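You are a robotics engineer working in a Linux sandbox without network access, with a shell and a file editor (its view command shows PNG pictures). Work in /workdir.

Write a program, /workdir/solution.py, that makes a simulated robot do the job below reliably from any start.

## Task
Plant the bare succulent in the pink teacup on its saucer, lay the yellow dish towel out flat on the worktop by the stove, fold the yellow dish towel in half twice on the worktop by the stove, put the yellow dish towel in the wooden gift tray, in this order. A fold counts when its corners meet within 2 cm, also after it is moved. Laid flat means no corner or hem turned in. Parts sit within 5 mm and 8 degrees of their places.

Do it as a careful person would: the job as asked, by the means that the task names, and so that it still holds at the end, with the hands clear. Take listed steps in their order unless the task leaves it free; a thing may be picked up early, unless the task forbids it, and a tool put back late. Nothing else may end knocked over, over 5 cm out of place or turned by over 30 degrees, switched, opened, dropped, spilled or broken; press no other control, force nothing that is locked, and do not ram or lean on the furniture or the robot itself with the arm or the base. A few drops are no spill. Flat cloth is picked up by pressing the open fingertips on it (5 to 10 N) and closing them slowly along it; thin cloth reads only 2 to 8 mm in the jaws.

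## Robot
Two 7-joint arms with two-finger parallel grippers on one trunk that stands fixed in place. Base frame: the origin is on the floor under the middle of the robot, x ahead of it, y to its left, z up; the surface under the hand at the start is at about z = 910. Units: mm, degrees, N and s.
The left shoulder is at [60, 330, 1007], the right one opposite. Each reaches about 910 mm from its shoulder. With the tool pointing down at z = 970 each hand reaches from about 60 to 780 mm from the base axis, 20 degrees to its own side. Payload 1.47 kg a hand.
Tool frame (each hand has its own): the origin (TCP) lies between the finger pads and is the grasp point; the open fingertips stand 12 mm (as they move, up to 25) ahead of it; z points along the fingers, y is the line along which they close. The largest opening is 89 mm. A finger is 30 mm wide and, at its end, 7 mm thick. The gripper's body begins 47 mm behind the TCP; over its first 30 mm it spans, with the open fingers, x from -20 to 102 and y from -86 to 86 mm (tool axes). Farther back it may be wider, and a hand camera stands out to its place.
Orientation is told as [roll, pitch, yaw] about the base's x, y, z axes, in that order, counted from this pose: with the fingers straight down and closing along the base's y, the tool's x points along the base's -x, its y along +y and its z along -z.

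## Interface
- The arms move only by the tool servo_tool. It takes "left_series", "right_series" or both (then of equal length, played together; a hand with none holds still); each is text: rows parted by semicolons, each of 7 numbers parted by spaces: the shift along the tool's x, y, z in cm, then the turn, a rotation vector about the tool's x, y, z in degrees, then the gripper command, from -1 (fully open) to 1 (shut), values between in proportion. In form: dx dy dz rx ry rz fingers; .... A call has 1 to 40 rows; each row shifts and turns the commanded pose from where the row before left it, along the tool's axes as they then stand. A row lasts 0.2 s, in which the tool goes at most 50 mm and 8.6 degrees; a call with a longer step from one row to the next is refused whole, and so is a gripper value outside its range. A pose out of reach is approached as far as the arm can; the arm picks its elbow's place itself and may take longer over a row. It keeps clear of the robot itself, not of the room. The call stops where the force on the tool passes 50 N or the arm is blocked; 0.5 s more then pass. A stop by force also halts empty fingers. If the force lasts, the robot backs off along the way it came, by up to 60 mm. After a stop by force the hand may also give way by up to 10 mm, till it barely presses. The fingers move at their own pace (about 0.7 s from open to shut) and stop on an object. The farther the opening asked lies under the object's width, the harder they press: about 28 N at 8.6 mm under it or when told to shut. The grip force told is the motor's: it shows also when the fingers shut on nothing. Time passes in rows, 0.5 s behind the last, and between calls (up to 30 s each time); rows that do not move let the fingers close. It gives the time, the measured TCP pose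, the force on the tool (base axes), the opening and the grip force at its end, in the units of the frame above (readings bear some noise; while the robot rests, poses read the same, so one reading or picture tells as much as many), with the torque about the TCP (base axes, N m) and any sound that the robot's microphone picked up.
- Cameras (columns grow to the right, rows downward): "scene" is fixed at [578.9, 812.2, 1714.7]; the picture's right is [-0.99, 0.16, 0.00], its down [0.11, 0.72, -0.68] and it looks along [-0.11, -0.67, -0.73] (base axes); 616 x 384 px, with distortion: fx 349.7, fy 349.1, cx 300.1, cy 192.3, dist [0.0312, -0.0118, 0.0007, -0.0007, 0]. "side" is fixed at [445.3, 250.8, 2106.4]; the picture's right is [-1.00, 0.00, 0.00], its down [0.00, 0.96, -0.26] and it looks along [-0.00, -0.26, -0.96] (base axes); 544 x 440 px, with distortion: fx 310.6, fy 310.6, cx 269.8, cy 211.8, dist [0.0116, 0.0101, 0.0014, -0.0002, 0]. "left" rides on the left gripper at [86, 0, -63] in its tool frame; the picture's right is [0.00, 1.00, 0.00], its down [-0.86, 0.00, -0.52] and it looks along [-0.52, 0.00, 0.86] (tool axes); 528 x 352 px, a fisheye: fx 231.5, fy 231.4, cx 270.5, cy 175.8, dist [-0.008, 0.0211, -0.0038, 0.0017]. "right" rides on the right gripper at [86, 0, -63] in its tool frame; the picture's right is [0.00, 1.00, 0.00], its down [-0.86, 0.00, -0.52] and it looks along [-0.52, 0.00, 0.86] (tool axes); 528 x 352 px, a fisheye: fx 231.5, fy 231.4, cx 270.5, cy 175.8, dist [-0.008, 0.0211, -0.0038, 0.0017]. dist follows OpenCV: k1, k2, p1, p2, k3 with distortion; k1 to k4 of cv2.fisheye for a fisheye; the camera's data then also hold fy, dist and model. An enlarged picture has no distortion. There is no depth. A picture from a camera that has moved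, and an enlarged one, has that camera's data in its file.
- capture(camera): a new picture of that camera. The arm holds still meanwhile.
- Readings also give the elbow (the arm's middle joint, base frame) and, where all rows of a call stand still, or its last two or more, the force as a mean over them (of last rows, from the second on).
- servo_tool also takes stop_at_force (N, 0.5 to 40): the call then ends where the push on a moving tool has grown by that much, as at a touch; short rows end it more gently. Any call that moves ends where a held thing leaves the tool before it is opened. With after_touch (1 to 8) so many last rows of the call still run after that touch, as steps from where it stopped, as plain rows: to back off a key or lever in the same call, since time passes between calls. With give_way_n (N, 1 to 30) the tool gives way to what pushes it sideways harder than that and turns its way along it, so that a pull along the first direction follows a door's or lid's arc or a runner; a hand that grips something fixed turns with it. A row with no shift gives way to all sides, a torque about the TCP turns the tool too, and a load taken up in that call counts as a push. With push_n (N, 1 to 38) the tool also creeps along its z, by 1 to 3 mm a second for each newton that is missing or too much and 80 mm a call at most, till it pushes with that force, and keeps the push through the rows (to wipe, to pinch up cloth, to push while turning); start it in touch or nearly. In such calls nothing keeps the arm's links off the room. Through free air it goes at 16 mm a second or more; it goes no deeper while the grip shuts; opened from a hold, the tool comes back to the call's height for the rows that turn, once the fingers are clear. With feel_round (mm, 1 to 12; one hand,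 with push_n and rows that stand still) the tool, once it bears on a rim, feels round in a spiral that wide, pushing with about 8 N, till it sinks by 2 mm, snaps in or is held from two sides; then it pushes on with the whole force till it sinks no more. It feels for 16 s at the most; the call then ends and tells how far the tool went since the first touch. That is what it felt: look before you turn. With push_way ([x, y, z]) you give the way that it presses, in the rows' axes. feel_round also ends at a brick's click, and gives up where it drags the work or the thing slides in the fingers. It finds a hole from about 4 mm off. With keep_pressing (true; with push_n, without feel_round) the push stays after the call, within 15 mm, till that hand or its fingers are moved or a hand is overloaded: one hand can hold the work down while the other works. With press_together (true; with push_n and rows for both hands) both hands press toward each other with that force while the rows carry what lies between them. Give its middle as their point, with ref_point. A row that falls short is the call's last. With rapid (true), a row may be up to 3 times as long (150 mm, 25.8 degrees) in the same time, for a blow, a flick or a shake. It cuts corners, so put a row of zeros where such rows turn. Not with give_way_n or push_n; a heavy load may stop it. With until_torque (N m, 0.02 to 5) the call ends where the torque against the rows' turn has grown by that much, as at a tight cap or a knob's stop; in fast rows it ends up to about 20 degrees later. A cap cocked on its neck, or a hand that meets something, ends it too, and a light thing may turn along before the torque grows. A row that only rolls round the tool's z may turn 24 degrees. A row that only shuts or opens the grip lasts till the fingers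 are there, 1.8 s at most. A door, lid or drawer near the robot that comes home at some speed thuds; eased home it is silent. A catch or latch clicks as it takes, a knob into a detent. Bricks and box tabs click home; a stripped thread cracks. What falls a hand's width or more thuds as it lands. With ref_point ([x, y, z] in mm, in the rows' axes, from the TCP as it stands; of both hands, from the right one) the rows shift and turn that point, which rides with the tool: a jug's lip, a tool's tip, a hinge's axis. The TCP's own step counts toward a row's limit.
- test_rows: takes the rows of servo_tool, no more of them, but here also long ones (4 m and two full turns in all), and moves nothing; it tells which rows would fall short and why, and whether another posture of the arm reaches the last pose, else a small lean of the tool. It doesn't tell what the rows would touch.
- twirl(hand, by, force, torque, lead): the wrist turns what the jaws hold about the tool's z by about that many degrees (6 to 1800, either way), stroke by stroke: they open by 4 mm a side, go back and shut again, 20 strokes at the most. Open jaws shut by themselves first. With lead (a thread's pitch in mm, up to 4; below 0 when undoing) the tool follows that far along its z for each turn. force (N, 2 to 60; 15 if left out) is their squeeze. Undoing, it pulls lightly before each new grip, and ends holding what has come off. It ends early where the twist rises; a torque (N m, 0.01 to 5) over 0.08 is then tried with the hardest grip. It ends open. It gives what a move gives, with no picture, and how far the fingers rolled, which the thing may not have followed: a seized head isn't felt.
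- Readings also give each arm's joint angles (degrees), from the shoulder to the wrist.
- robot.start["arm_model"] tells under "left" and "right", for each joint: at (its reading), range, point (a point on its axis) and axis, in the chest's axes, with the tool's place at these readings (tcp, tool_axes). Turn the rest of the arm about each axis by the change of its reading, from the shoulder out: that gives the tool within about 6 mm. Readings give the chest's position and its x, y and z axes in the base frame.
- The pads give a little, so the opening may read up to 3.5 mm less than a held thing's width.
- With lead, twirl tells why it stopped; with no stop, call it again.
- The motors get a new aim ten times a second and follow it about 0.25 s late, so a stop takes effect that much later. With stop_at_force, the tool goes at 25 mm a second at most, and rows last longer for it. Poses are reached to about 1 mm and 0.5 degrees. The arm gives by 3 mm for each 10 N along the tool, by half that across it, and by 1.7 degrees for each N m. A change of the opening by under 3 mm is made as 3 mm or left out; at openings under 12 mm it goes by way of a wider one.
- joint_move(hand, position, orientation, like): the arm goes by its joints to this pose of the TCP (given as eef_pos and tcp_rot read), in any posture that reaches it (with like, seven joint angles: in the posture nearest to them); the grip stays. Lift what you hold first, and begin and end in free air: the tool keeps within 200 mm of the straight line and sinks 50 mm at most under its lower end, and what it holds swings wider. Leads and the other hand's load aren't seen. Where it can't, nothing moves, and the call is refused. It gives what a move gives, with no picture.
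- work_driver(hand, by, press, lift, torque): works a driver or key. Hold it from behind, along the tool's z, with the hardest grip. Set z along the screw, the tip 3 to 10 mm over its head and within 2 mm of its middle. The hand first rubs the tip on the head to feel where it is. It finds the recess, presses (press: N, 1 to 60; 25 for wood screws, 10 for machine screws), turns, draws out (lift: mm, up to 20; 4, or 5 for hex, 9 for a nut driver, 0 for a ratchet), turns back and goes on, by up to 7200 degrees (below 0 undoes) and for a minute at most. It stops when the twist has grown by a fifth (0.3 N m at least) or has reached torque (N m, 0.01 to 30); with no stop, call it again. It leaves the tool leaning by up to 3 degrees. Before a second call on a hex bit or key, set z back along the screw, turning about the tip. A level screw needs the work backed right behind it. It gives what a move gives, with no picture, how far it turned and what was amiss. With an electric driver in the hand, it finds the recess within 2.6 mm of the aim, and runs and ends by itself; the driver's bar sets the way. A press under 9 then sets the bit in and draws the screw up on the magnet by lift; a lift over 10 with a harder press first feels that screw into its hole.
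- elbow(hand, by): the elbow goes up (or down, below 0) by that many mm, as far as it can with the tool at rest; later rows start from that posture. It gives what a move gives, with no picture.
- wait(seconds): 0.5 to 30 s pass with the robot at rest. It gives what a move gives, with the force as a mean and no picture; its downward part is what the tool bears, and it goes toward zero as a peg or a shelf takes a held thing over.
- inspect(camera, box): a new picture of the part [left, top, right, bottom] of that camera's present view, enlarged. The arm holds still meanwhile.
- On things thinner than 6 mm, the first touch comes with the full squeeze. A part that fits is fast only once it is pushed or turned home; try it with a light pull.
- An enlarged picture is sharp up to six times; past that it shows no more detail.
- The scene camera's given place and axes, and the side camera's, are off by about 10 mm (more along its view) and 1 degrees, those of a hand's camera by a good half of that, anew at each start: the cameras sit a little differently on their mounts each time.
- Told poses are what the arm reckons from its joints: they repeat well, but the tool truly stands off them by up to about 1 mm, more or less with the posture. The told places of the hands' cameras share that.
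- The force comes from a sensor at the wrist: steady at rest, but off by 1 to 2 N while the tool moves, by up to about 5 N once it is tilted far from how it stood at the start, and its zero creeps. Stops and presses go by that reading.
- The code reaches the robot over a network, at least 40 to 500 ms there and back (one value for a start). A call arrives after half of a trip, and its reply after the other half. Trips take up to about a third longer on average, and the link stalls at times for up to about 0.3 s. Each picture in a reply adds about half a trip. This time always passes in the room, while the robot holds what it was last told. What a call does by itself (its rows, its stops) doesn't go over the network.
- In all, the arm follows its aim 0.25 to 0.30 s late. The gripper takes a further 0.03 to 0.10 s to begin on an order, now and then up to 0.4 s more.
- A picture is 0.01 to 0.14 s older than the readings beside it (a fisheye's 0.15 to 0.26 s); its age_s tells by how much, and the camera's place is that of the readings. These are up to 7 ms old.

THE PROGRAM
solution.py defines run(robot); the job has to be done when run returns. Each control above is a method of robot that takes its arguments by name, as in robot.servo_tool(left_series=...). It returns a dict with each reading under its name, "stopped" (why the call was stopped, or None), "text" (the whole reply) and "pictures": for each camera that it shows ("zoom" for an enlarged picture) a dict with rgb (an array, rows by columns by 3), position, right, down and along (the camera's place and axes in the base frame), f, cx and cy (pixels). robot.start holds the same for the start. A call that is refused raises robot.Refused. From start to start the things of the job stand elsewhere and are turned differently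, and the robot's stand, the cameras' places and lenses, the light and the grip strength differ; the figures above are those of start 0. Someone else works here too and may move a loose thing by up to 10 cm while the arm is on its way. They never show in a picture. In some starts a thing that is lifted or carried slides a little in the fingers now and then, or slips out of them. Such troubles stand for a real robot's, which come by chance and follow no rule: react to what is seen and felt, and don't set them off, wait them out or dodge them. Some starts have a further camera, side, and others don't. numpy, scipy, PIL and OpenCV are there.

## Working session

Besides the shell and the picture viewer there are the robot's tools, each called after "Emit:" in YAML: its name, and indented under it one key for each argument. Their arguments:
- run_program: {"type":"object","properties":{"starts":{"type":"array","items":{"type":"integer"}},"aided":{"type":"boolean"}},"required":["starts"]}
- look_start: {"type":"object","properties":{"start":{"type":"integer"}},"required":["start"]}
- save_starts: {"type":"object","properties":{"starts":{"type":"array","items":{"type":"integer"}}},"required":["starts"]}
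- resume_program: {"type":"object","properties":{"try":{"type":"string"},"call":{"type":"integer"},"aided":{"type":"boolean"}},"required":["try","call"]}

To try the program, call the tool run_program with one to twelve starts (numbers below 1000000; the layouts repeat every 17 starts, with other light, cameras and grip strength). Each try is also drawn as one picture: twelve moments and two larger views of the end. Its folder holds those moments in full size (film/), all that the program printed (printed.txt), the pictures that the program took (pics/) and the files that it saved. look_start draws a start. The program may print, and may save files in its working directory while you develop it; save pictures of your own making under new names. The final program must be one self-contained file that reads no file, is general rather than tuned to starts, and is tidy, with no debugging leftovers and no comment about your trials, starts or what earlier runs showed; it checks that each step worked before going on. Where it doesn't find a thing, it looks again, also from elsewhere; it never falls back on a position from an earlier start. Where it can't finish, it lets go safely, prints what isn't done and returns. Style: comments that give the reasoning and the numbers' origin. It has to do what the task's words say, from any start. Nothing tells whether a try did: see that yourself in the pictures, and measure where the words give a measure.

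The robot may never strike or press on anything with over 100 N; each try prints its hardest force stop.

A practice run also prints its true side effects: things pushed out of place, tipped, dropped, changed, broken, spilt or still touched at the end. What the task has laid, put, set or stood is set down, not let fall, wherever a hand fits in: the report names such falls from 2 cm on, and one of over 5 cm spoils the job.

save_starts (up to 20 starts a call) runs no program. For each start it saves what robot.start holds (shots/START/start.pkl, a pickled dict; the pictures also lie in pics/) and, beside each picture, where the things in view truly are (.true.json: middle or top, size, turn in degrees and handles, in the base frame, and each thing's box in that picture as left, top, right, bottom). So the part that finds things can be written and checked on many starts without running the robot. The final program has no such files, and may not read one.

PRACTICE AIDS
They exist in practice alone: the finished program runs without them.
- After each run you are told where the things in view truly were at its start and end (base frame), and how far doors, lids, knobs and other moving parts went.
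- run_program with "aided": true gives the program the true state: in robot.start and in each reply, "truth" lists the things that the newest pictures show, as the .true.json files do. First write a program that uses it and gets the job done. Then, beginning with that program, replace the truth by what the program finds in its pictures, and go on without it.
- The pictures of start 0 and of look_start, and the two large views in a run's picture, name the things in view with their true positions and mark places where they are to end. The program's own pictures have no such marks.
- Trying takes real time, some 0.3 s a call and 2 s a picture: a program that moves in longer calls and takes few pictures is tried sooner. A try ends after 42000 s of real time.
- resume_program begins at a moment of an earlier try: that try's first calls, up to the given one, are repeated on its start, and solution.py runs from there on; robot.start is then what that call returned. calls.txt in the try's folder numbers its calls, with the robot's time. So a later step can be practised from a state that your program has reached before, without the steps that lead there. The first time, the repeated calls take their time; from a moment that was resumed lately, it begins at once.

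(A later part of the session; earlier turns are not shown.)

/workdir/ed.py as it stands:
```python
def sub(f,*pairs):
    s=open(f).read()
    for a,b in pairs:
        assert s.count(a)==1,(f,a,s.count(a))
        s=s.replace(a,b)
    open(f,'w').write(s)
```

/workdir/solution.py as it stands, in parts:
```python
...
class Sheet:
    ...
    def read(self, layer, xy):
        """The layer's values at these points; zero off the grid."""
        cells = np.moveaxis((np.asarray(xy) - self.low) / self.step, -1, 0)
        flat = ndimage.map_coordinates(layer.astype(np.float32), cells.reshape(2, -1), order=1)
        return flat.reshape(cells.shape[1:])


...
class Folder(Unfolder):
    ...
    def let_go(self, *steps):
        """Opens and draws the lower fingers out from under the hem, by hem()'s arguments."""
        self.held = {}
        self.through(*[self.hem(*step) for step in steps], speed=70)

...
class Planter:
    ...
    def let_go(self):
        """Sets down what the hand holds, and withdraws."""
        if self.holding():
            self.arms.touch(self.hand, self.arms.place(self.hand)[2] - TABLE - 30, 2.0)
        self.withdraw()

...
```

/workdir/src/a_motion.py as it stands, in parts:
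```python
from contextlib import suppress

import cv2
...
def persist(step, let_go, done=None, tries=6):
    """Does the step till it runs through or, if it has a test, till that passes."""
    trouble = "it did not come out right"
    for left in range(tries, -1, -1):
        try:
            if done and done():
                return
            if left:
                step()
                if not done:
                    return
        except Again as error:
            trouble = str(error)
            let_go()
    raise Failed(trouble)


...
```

```bash
cd /workdir && cat src/h_plant.py; cat mk.sh; cat src/z_hooks.py
```

```text
WELL = 5.0       # the height of the saucer's well, on which the cup stands
BEDDED = 17.0    # the height of the succulent's foot when it sits in the cup on the saucer
CLEAR_Y = -290   # from here on to the right the saucer is out of the towel's way


class Planter:
    """The right hand's work: the cup on its saucer, and the succulent in the cup.

    A grip is a pair of angles: the yaw counted from the way the arm points, which keeps the
    wrist alike from place to place, and the lean toward that yaw.
    """

    hand = "right"

    def __init__(self, arms, eyes, views):
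        self.arms, self.eyes = arms, eyes
        self.saucer = Thing("saucer", pink, 18, 56.5)
        self.cup = Thing("teacup", pink, 52, 27)
        self.plant = Thing("succulent", leaf, 52, 21)
        others = clutter(eyes, views)
        for thing in (self.saucer, self.cup, self.plant):
            find(eyes, thing, views)
            others &= thing.outside(eyes.worktop.xy - thing.xy, 0) > 22
        self.room = gap_to(others, eyes.worktop.step)
        self.goal, self.cup_grip, self.tried = self.saucer.xy, (180, 0), []

    def pose(self, xy, height, grip, width):
        """Leaning fingers stand back a little, so that their pads still meet the thing's middle."""
        yaw = heading(xy - SHOULDER[self.hand]) + grip[0]
        return Pose(at(xy - grip[1] / 6 * way(yaw), TABLE + height), yaw, grip[1] * way(yaw), width)

    def clearance(self, xy, moved):
        """The free radius round these places; the thing that is to be moved does not count."""
        free = self.eyes.worktop.read(self.room, xy)
        for thing, radius in ((self.cup, 45), (self.plant, 26)):  # with handle and leaf tips
            if thing is not moved and thing.foot == TABLE:
                free = np.minimum(free, np.linalg.norm(xy - thing.xy, axis=-1) - radius)
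        return free

    def choose_grip(self, thing, goal, height, width, awkward=lambda yaw: 0.0):
        """The grip that keeps the hand clearest of the wall and of other things, both at the
        thing and at its goal, and within reach over both. A retry prefers a new one."""
        finger, link = width / 2 + 10, width / 2 + 42
        hull = np.array([(x, side * y, z) for x, y, z in (
            (-15, finger, 20), (15, finger, 20), (-20, link, -47), (20, link, -47), (60, 30, -47),
            (102, 25, -47), (-40, 40, -150), (40, 40, -150)) for side in (1, -1)])

        def cost(grip):
            poses = [self.pose(xy, height, grip, width) for xy in (thing.xy, goal)]
            points = np.array([pose.p + hull @ pose.axes.T for pose in poses])
            # Behind the fingers the hand has to pass over the cup, which is 52 mm high.
            hard = (np.maximum(points[..., 0] - (self.eyes.wall - 15), 0).max()
                    + np.maximum(TABLE + 58 - points[:, 4:, 2], 0).max()
                    + max(max(stretch(self.hand, pose.shifted(80 * UP)) for pose in poses) - 635, 0))
            soft = np.maximum(25 - self.clearance(points[..., :2], thing), 0).sum() + awkward(poses[0].yaw)
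            stale = sum(dist(xy, thing.xy) < 15 and abs(turn - grip[0]) < 30 for xy, turn in self.tried)
            return 100 * hard + soft + 50 * stale + 0.7 * abs(grip[1]) + 0.05 * abs(grip[0] - 180)

        best = min(((turn, lean) for turn in range(9, 352, 9) for lean in range(-45, 26, 5)), key=cost)
        self.tried.append((thing.xy, best[0]))
        return best

    def glance(self, thing):
        """Checks from right over the thing that nobody has moved it while the hand came; True if
        it has been, and its place is then noted anew. So slanting a view is good to 12 mm only."""
        before = thing.xy
        view = self.eyes.snap(self.hand, lowest=0.5)  # the thing shows between the fingers
        if not thing.spot(self.eyes, [view], Sheet.around(before, 170, 1.0)):
            raise Again(f"the {thing.name} is not where it was")
        if dist(thing.xy, before) < 16:
            thing.xy = before
        return thing.xy is not before

    def holding(self):
        """The jaws are never asked to shut on these things, so they push only on one of them."""
        return self.arms.now[self.hand + "_grip_force"] > 5 and self.arms.aim[self.hand].width > 0

    def move(self, *poses, **options):
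        held = self.holding()
        arrived = self.arms.move({self.hand: list(poses)}, **options)
        if held and not self.holding():
            raise Again("what the hand carried slipped out")
        if not arrived:
            raise Again(self.arms.now["stopped"] or "a pose was out of reach")

    def let_go(self):
        """Sets down what the hand holds, and withdraws."""
        if self.holding():
            self.arms.touch(self.hand, self.arms.place(self.hand)[2] - TABLE - 30, 2.0)
        self.withdraw()

    def withdraw(self):
        """Opens just clear of what stands between the fingers, and rises."""
        arms, hand = self.arms, self.hand
        pose = arms.aim[hand].but(width=max(arms.opening(hand) + 16 * self.holding(), arms.aim[hand].width))
        arms.move({hand: [pose] * 3 + [raised(hand, pose.but(p=at(pose.p, CRUISE)))]}, speed=120)

    def look_at(self, thing, height=240):
        """Finds the thing anew from straight above; gives the close view of it."""
        for _ in range(3):
            guess, target = thing.xy, at(thing.xy, TABLE + 40)
            self.arms.travel({self.hand: vantage(self.hand, target, 180, height)})
            view = self.eyes.close_up(self.hand, target, 110)
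            if not thing.spot(self.eyes, [view], Sheet.around(guess, 130, 1.0)):
                self.arms.travel({self.hand: vantage(self.hand, target, 180, 400)})
                find(self.eyes, thing, [self.eyes.snap(self.hand)])
            elif dist(thing.xy, guess) < 25:
                return view
        raise Again(f"the {thing.name} could not be seen clearly")

    def saucer_clear(self):
        """Chooses the saucer's place out of the towel's way, to the right and if it can toward
        the wall, and tells whether it stands there."""
        saucer = self.saucer
        self.look_at(saucer)
        places = np.vstack([saucer.xy, Sheet((380, -450), (680, -150), 10).xy.reshape(-1, 2)])
        far = np.linalg.norm(places - saucer.xy, axis=1)
        paths = saucer.xy + np.linspace(0, 1, 30)[:, None, None] * (places - saucer.xy)
        room = self.clearance(paths, saucer).min(0)
        cost = 3 * np.maximum(places[:, 1] - CLEAR_Y, 0) + 0.5 * np.maximum(560 - places[:, 0], 0) + 0.2 * far
        # A slide has to be worth it, and to pass the other things by more than the saucer's radius.
        self.goal = places[np.argmin(cost + 35 * (far > 0) + 1e4 * (room < min(70, room[0] - 2)))]
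        return dist(self.goal, saucer.xy) == 0

    def slide_saucer(self):
        """Slides the empty saucer by a fingertip in its well."""
        arms, hand, saucer = self.arms, self.hand, self.saucer
        grip = self.choose_grip(saucer, self.goal, 30, 0)
        arms.travel({hand: self.pose(saucer.xy, 110, grip, 0)})
        if self.glance(saucer):
            raise Again("the saucer has been moved")
        self.move(self.pose(saucer.xy, 45, grip, 0))
        arms.touch(hand, 25)
        arms.move({hand: self.pose(self.goal, arms.aim[hand].p[2] - TABLE, grip, 0)}, speed=80, push_n=4)
        arms.move({hand: arms.aim[hand].shifted(80 * UP)})
        saucer.xy = self.goal

    def bearing(self, view, xy, colour, height, radii):
        """The heading in which this colour shows most, at these distances from a place."""
        sheet, headings = Sheet.around(xy, 70, 1.0), np.arange(0, 360, 2.0)
        layer = np.clip(colour(*self.eyes.tones(view, sheet, TABLE + height)[:3]), 0, 1)
        spokes = sheet.read(layer, xy + np.arange(*radii)[:, None, None] * way(headings).T)
        return headings[ndimage.gaussian_filter1d(spokes.mean(0), 6, mode="wrap").argmax()]

    def reach(self, thing, grip, height, width):
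        """Brings the open jaws down round the thing, with a stop at the first touch."""
        pose = lambda xy, over: self.pose(xy, thing.foot - TABLE + height + over, grip, width)
        self.arms.travel({self.hand: pose(thing.xy, 65)})
        if thing.foot == TABLE and self.glance(thing):
            raise Again(f"the {thing.name} has been moved")
        self.move(pose(thing.xy, 50))
        self.move(pose(thing.xy, 0), stop_at_force=2.5)

    def bring(self, thing, grip, clear, seat, play):
        """Carries the held thing over the saucer, its foot at the height clear, and lowers it.
        If it lands more than play above its seat it is on an edge, and is tried a little aside."""
        arms, hand, saucer = self.arms, self.hand, self.saucer
        held = arms.aim[hand]
        above = held.p[2] - thing.foot
        level = lambda xy, foot: self.pose(xy, above + foot, grip, held.width)
        # It is lifted no higher than it takes to see the saucer, or to pass over what is on the way.
        high = max(clear, 45) if self.clearance(np.linspace(thing.xy, saucer.xy), thing).min() > 48 else 78
        self.move(level(thing.xy, high), level(saucer.xy, high), speed=130)
        if self.glance(saucer):
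            self.move(level(saucer.xy, high), speed=130)
            saucer.spot(self.eyes, [self.eyes.snap(hand, lowest=0.5)], Sheet.around(saucer.xy, 100, 1.0))
        xy = saucer.xy
        landings = []
        for offset in [np.zeros(2)] + [(2 + play) * way(degrees) for degrees in (0, 180, 60, 240, 120, 300)] + [None]:
            last, xy = xy, min(landings, key=lambda landing: landing[0])[1] if offset is None else saucer.xy + offset
            self.move(level(last, clear), level(xy, clear), speed=100)
            arms.touch(hand, clear, 2.0, 20)
            foot = arms.place(hand)[2] - TABLE - above
            landings.append((round(foot / play), xy))
            if foot < seat + play:
                break
        self.withdraw()

    def cup_seated(self):
        """Whether the cup's dark mouth, 24 mm in radius, shows over the saucer's middle."""
        view, cup = self.look_at(self.saucer), self.cup
        sheet = Sheet.around(self.saucer.xy, 60, 0.5)
        light = self.eyes.tones(view, sheet, TABLE + WELL + cup.height)[0]
        contrast, xy, _ = Thing("mouth", None, cup.height, 24).fit(np.median(light) - light, sheet, [0])
        cup.foot = TABLE
        if contrast > 0.12 and dist(xy, self.saucer.xy) < 25:
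            cup.xy, cup.foot = xy, TABLE + WELL
        return dist(cup.xy, self.saucer.xy) < 3 and cup.foot > TABLE

    def put_cup(self):
        arms, hand, cup = self.arms, self.hand, self.cup
        if cup.foot == TABLE:
            view = self.look_at(cup)
            handle = self.bearing(view, cup.xy, pink, 36, (36, 44))
            # The fingers pass the handle if they close at least 55 degrees from it.
            self.cup_grip = self.choose_grip(cup, self.saucer.xy, 38, 80,
                                             lambda yaw: 10 * max(abs(wrap(2 * (yaw - handle))) - 70, 0))
        self.reach(cup, self.cup_grip, 38, 80)
        arms.move({hand: arms.aim[hand].but(width=45)}, least_rows=4)
        if not (self.holding() and arms.opening(hand) < 58):
            raise Again("the teacup is not in the jaws")
        self.bring(cup, self.cup_grip, 22, WELL, 1.5)

    def planted(self, within=3.7):
        """Whether the rosette shows over the saucer's middle; the view is good to about 1 mm."""
        view, plant = self.look_at(self.saucer), self.plant
        last, plant.foot = plant.xy, TABLE + BEDDED
        if not (plant.spot(self.eyes, [view], Sheet.around(self.saucer.xy, 60, 1.0))
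                and dist(plant.xy, self.saucer.xy) < 20):
            plant.xy, plant.foot = last, TABLE
        return dist(plant.xy, self.saucer.xy) < within and plant.foot > TABLE

    def grip_lightly(self):
        """Closing in the smallest steps, the jaws stop at their lightest grip; gives its width."""
        for width in range(52, 30, -3):
            self.arms.move({self.hand: self.arms.aim[self.hand].but(width=width)}, least_rows=2)
            if self.holding():
                return width
        raise Again("the succulent is not in the jaws")

    def stands(self):
        """Whether the succulent stands upright: its rosette then shows 2300 mm2, and half of that
        from the side. If it lies, the rosette's place and the root ball's heading are noted."""
        plant, view = self.plant, self.look_at(self.plant)
        sheet = Sheet.around(plant.xy, 70, 1.0)
        rosette = largest(closed(plant.layer(self.eyes, [view], sheet, TABLE + 22) > 0, 3, sheet.step))
        if rosette.sum() > 1700:
            return True
        plant.xy = sheet.xy[rosette].mean(0)
        plant.heading = self.bearing(view, plant.xy, soil, 20, (24, 46))
        return False

    def stand_up(self):
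        """A fallen succulent lies 78 degrees from upright, so the hand takes it leaning 45 one way
        and sets it down leaning 33 the other. That needs room, and a root ball that points away
        from the arm; if it does not lie so, it is first laid so."""
        hand, plant, shoulder = self.hand, self.plant, SHOULDER[self.hand]
        free = lambda xy: np.minimum(self.clearance(xy, plant), self.saucer.outside(xy - self.saucer.xy, 0))
        rays = way(np.arange(-30, 56, 5)).T
        place = shoulder + 450 * rays[free(shoulder + np.arange(350, 571, 20)[:, None, None] * rays).min(0).argmax()]
        turn = wrap(plant.heading - heading(plant.xy - shoulder))
        if dist(plant.xy, place) < 45 and abs(turn) < 35:
            grip, last, heights = (180 + turn, -45), (180, 33), (55, 80, 75)
        else:
            grip = self.choose_grip(plant, place, 31, 66, lambda yaw: 2 * abs(wrap(2 * (yaw - plant.heading))))
            high = 50 if free(np.linspace(plant.xy, place)).min() > 55 else 100
            last, heights = (np.clip((grip[0] - turn) % 360, 12, 348), grip[1]), (high, high, 42)
        # It may have rolled against something tall, so the hand feels its way down from high up.
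        self.arms.travel({hand: raised(hand, self.pose(plant.xy, 240, grip, 66))})
        self.move(*[self.pose(plant.xy, height, grip, 66) for height in (100, 31)], stop_at_force=2.5)
        width = self.grip_lightly()
        self.move(self.pose(plant.xy, heights[0], grip, width),
                  *[self.pose(place, height, last, width) for height in heights[1:]], speed=130)
        plant.xy = place
        self.let_go()

    def put_plant(self):
        if self.plant.foot == TABLE:
            persist(self.stand_up, self.let_go, self.stands, tries=10)
        grip = self.choose_grip(self.plant, self.saucer.xy, 70, 66)
        self.reach(self.plant, grip, 70, 66)
        self.grip_lightly()
        self.bring(self.plant, grip, 66, BEDDED, 5.0)

    def make_room(self):
        persist(self.slide_saucer, self.let_go, self.saucer_clear)

    def run(self):
        persist(self.put_cup, self.let_go, self.cup_seated, tries=8)
        persist(self.put_plant, self.let_go, self.planted, tries=8)
cat src/[a-j]_*.py src/z_hooks.py "$@" > solution.py && python3 -c "import ast;ast.parse(open('solution.py').read())"

# ---- development hooks
import time, pickle, sys, traceback, os
from PIL import Image
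np.set_printoptions(precision=1, suppress=True, linewidth=200)
class Cap(BaseException): pass
CAP=[900]; TRUTH={}; NCALL=[0]; G={}; KEEP=[]; LOGF=open('log.txt','w'); T0=time.time(); BRIEF=[]
def log(*a):
    print(f"#{NCALL[0]} t{G['a'].now['clock']:.0f}",*a,file=LOGF,flush=True)
def brief(s): BRIEF.append(s); log('>>',s)
_call=Arms.call
def _dcall(self,name,**k):
    if self.now['clock']>CAP[0]: raise Cap()
    r=_call(self,name,**k); NCALL[0]+=1
    if name=='joint_move': log('JM',k['hand'],G.get('j',{}).get(k['hand']),'>',r[k['hand']+'_joint angles'],'off',np.array(r[k['hand']+'_eef_pos'])-k['position'])
    if 'left_joint angles' in r: G['j']={h:r[h+'_joint angles'] for h in HANDS}
    for th in r.get('truth',[]) or []: TRUTH[th['name']]=th
    st=r.get('stopped')
    if st and ('stop_at_force' not in k or 'left the tool' in st): log('STOP',sys._getframe(2).f_code.co_name,st[:150])
    snd=[l for l in r['text'].split('\n') if 'sound' in l.lower() or 'thud' in l.lower()]
    if snd: log('SOUND',snd[0][:100])
    return r
Arms.call=_dcall
_ainit=Arms.__init__
def _dinit(self,robot):
    _ainit(self,robot); G['a']=self
    for th in robot.start.get('truth',[]) or []: TRUTH[th['name']]=th
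Arms.__init__=_dinit
_move=Arms.move
def _dmove(self,goals,*r,**k):
    ok=_move(self,goals,*r,**k)
    if not ok and not self.now['stopped']:
        g={h:(v[-1] if isinstance(v,list) else v) for h,v in goals.items()}
        log('SHORT',[f.name for f in traceback.extract_stack()[-6:-1]],{h:(v.p,round(v.yaw),v.lean,'at',self.place(h),round(self.aim[h].yaw),self.now[h+'_joint angles']) for h,v in g.items()}); BRIEF.append('short!')
    return ok
Arms.move=_dmove
_einit=Eyes.__init__
def _deinit(self,arms): _einit(self,arms); G['e']=self
Eyes.__init__=_deinit
def corners():
    t=TRUTH.get('yellow dish towel'); return None if t is None else np.array(t['own_corners'])
def towel_truth():
    C=corners()
    if C is None: return ''
    t=TRUTH['yellow dish towel']
    return 'T '+' '.join(','.join(str(int(v)) for v in c-[0,0,910]) for c in C)+f" open {t['lies_open']} top {int(t['top_z']-910)} d "+' '.join(str(int(dist(C[i],C[j]))) for i,j in((0,1),(1,2),(2,3),(3,0),(0,2),(1,3)))
_cinit=Cloth.__init__
def _dcloth(self,eyes,view,sheet,level=TABLE+2):
    _cinit(self,eyes,view,sheet,level)
    f=sys._getframe(1)
    while f.f_code.co_name in('look','overview','measure','<genexpr>','<listcomp>','corners','w'): f=f.f_back
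    tag=f.f_code.co_name.replace('take_','')+('U' if sheet.upright else '')
    rgb,_=view.lay_out(sheet,level); im=np.ascontiguousarray(rgb.copy()); im[~self.seen]//=3
    px=lambda p: tuple(int(round(v)) for v in ((np.array(p[:2])-sheet.low)/sheet.step)[::-1])
    for p in self.ring[::3]: cv2.circle(im,px(p),0,(255,0,0),-1)
    for t in self.tips():
        for h in t.hems: cv2.line(im,px(t.xy),px(t.xy+25*way(h)),(0,0,255),1)
    if corners() is not None:
        for i,p in enumerate(corners()):
            if sheet.upright: p=[p[0],p[2]]
            cv2.circle(im,px(p),4,(0,255,255),1); cv2.putText(im,str(i),px(np.array(p[:2])+[0,8]),0,.5,(0,255,255))
    Image.fromarray(np.rot90(im) if sheet.upright else im).save(f'c{NCALL[0]:04d}_{tag}.jpg',quality=88)
    KEEP.append((f'{NCALL[0]}{tag}',view.hand,view.picture,sheet.low,sheet.shape,sheet.step,dict(TRUTH),sheet.upright,level))
Cloth.__init__=_dcloth
def hook(cls,name,after):
    f=getattr(cls,name)
    def w(self,*r,**k):
        v=f(self,*r,**k); s=after(self,v,*r)
        if s: log(name,s)
        return v
    setattr(cls,name,w)
NAMES={'saucer':'small pink saucer','teacup':'pink teacup','succulent':'bare succulent','gift tray':'tray'}
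def true_xy(name):
    t=TRUTH.get(NAMES.get(name))
    if t is None: return None
    c=np.array((t.get('centre') or t.get('top'))[:2])
    return c-9*way(t['yaw']) if name=='teacup' else c
hook(Thing,'fit',lambda s,v,*r:G.update(score=v[0]))
hook(Planter,'stands',lambda s,v:brief('LIES') or f"{s.plant.xy} {s.plant.heading} {TRUTH.get('bare succulent')}" if not v else '')
hook(Thing,'spot',lambda s,v,*r:f"{s.name} {G['score']:.2f} {s.xy} "+(f"err {s.xy-true_xy(s.name)}" if v and true_xy(s.name) is not None else str(v)))
hook(Planter,'choose_grip',lambda s,v,th,goal,*r:f"{th.name} {v} to {goal}")
hook(Arms,'touch',lambda s,v,h,*r:f"{s.place(h)} {v} {s.force(h)}" if sys._getframe(2).f_code.co_name in('bring','let_go') else '')
_bring=Planter.bring
def bring(self,th,*r):
    log('grip',self.arms.opening('right'),self.arms.now['right_grip_force'],self.arms.aim['right'].width); return _bring(self,th,*r)
Planter.bring=bring
hook(Planter,'cup_seated',lambda s,v:f"{v} {s.cup.xy-s.saucer.xy} {s.cup.foot}")
def _planted(s,v,*r):
    if v: brief('planted'+(' %.1f %.1f tilt %d %d'%(dist(true_xy('teacup'),true_xy('saucer')),dist(true_xy('teacup'),true_xy('succulent')),TRUTH['pink teacup']['tilt'],TRUTH['bare succulent']['tilt']) if TRUTH else ''))
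    return f"{v} {s.plant.xy-s.saucer.xy}"
hook(Planter,'planted',_planted)
hook(Unfolder,'pinch',lambda s,v,h,p:f"{h} {p.xy} y{s.arms.aim[h].yaw:.0f} w{p.width:.0f}>{s.arms.opening(h)} {v}")
hook(Unfolder,'take_tip',lambda s,v,*r:f"angle {v.angle:.0f}" if v else 'none')
hook(Unfolder,'trail',lambda s,v,*r:f"{v[0]} length {v[1]:.0f} "+towel_truth())
hook(Unfolder,'tauten',lambda s,v,*r:brief(f"s{v:.0f}"))
hook(Cloth,'weave',lambda s,v,xy,r:f"{np.array(xy)} {v:.0f}")
hook(Folder,'measure',lambda s,v,*r:f"{v.sides} hems {[int(dist(*h)) for h in v.hems]} X{int(v.crosswise)} sl{v.slant:.0f} flaw {v.flaw:.1f} area {s.cloth.area/LONG/SHORT:.2f} "+towel_truth())
hook(Folder,'is_flat',lambda s,v:brief(f"{'FLAT' if v else 'no'}:{s.patch.flaw:.0f}"+(f"/{TRUTH['yellow dish towel']['lies_open']}" if TRUTH else '')) if s.cloth.area>.6*LONG*SHORT else '')
hook(Folder,'corners',lambda s,v,*r:f"{v.ravel()} "+towel_truth())
def _hem(s,v):
    if TRUTH: s.arms.call('capture',camera='left')
    return f"depth [0 0] span {s.span:.0f} w {[s.arms.opening(h) for h in HANDS]} F {[s.arms.force(h) for h in HANDS]} "+towel_truth()
hook(Folder,'take_hem',_hem)
def gaps():
    C=corners()
    if C is None: return ''
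    return '/'.join(str(int(dist(C[i],C[j]))) for i,j in((1,2),(3,0),(0,1),(2,3),(0,2),(1,3)) if dist(C[i],C[j])<120)
hook(Folder,'has_folds',lambda s,v,n,*r:brief(f"f{n}{'ok' if v else 'BAD'}({np.sort(s.patch.sides)[1]:.0f},{s.patch.sides.max():.0f},{s.patch.flaw:.0f})[{gaps()}]"))
hook(Folder,'press_corners',lambda s,v:brief('PRESS') if v else '')
hook(Folder,'put_in',lambda s,v,*r:brief('in'))
hook(Folder,'turn_folded',lambda s,v,L:gaps())
hook(Folder,'turn_open',lambda s,v,L:brief(f'TURN{L}'))
hook(Folder,'lay_again',lambda s,v:brief('relay'+'X'*int(s.patch.crosswise)))
_ginit=Again.__init__
def _dagain(self,*r):
    _ginit(self,*r); brief('AGAIN('+sys._getframe(2).f_code.co_name+':'+str(r[0])[:45]+')')
Again.__init__=_dagain
def wrapped(main):
    def run(robot):
        try: main(robot)
        except Cap: BRIEF.append('CAP')
        except Exception: traceback.print_exc(file=sys.stdout)
        if 'e' in G: pickle.dump((KEEP,G['e'].mount,G['e'].cast),open('views.pkl','wb'))
        print(' '.join(BRIEF),f"end[{gaps()}] t{G['a'].now['clock']:.0f} rt{time.time()-T0:.0f}")
    return run
run=wrapped(run)
def resumed(robot,cal):
    a=Arms(robot); e=Eyes(a); e.mount,e.cast=cal; return a,e,Folder(a,e)
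```

```bash
cd /workdir && cat ed.py; cat /tmp/u.py | head -30; awk 'length>120 {print FILENAME": "FNR": "length}' src/[a-j]_*.py; ls; ls runs 2>/dev/null | tail -5
```

```text
def sub(f,*pairs):
    s=open(f).read()
    for a,b in pairs:
        assert s.count(a)==1,(f,a,s.count(a))
        s=s.replace(a,b)
    open(f,'w').write(s)
import ast,sys,builtins
src=open('/workdir/solution.py').read()
t=ast.parse(src)
import symtable
st=symtable.symtable(src,'s','exec')
g={s.get_name() for s in st.get_symbols() if s.is_assigned() or s.is_imported() or s.is_namespace()}
def walk(tb):
    for s in tb.get_symbols():
        if s.is_global() and s.is_referenced() and s.get_name() not in g and not hasattr(builtins,s.get_name()): print('undefined',s.get_name(),tb.get_name())
    for c in tb.get_children(): walk(c)
walk(st)
bak
ed.py
lay.py
lib.py
mc.py
mk.sh
mont.py
pics
room.py
runs
s2.py
shots
show.sh
sim2d.py
solution.py
src
start0
summ.py
t1.py
t10.py
t11.py
t12.py
t13.py
t14.py
t15.py
t16.py
t17.py
t18.py
t19.py
t2.py
t20.py
t21.py
t22.py
t23.py
t24.py
t25.py
t26.py
t27.py
t28.py
t3.py
t4.py
t5.py
t6.py
t7.py
t8.py
t9.py
v
056_start26
056_start28
056_start31
056_start32
056_start33
```

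```bash
cd /workdir && python3 - <<'E'
from ed import sub
sub('src/a_motion.py',('from contextlib import suppress\n','''"""Plants the succulent in the teacup on its saucer, then lays the dish towel flat, folds it
twice and puts it in the gift tray.

Everything is found with the hands' cameras, which are first calibrated on the worktop's grain.
The crumpled towel is passed from hand to hand till a short edge is held, and is drawn up over
the worktop's front, which combs it flat. Each step is judged from a picture or from the jaws'
reading, and is begun anew if it has not worked.

Lengths are in mm and angles in degrees, in the base frame. The worktop's front is the edge that
faces the robot; a heading counts anticlockwise from x.
"""
from contextlib import suppress
'''),
('''            trouble = str(error)
            let_go()
''','''            trouble = str(error)
            print("Trying again:", trouble)
            let_go()
'''))
E
cat > fin.sh <<'E'
cat src/[a-j]_*.py > solution.py && python3 -c "import ast;ast.parse(open('solution.py').read())" && python3 /tmp/u.py && wc -l solution.py
E
sh fin.sh; awk 'length>120 {print FNR": "length}' solution.py; ls runs/056_start31; cat show.sh summ.py
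```

```text
1705 solution.py
c0088_is_flat.jpg
c0091_is_flat.jpg
c0095_tip.jpg
c0101_trailU.jpg
c0105_trail.jpg
c0110_tip.jpg
c0121_short_edge.jpg
c0124_tip.jpg
c0138_is_flat.jpg
c0141_is_flat.jpg
c0145_press_corners.jpg
c0149_press_corners.jpg
c0159_corner.jpg
c0161_corner.jpg
c0172_corner.jpg
c0174_corner.jpg
c0180_fold.jpg
c0188_turn_folded.jpg
c0196_corner.jpg
c0198_corner.jpg
c0207_corner.jpg
c0209_corner.jpg
c0215_fold.jpg
c0223_turn_folded.jpg
c0241_corner.jpg
c0243_corner.jpg
c0258_put_in.jpg
calls.txt
film
film.png
log.txt
pics
printed.txt
solution.py
svy.pkl
views.pkl
# montage of the newest run: n zooms, n scenes, n cloth pictures
r=$(ls -d runs/* | tail -1); echo $r; date
python3 mont.py v/m.png ${4:-3} ${5:-440} $(ls $r/pics/*zoom.png 2>/dev/null | tail -$1) $(ls $r/pics/*scene.png 2>/dev/null | tail -$2) $(ls $r/c*.png 2>/dev/null | tail -$3)
import pickle,json,sys,glob,os
for s in map(int,sys.argv[1:]):
    d=pickle.load(open(f'shots/{s}/start.pkl','rb'))
    print('---',s,list(d['pictures']),d['left_eef_pos'],d['left_tcp_rot'],d['right_eef_pos'],d['right_tcp_rot'],d['chest position'], d['pictures']['scene']['position'], d['pictures'].get('side',{}).get('position'))
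    seen={}
    for f in glob.glob(f'shots/{s}/pics/*.true.json'):
        for t in json.load(open(f))['things']:
            k=t['name']+str(t.get('centre',t.get('top')))
            t.pop('box',None)
            seen[k]=t
    oth=[]
    for k,t in sorted(seen.items()):
        if any(w in k for w in ['pink','succ','towel','work','tray']):
            print('  ',{a:b for a,b in t.items() if a not in('foot_top_z',)})
        else: oth.append((t['name'],t.get('centre',t.get('top'))))
    print('   others',[(n[:12],[int(x) for x in c[:2]]) for n,c in oth])
```

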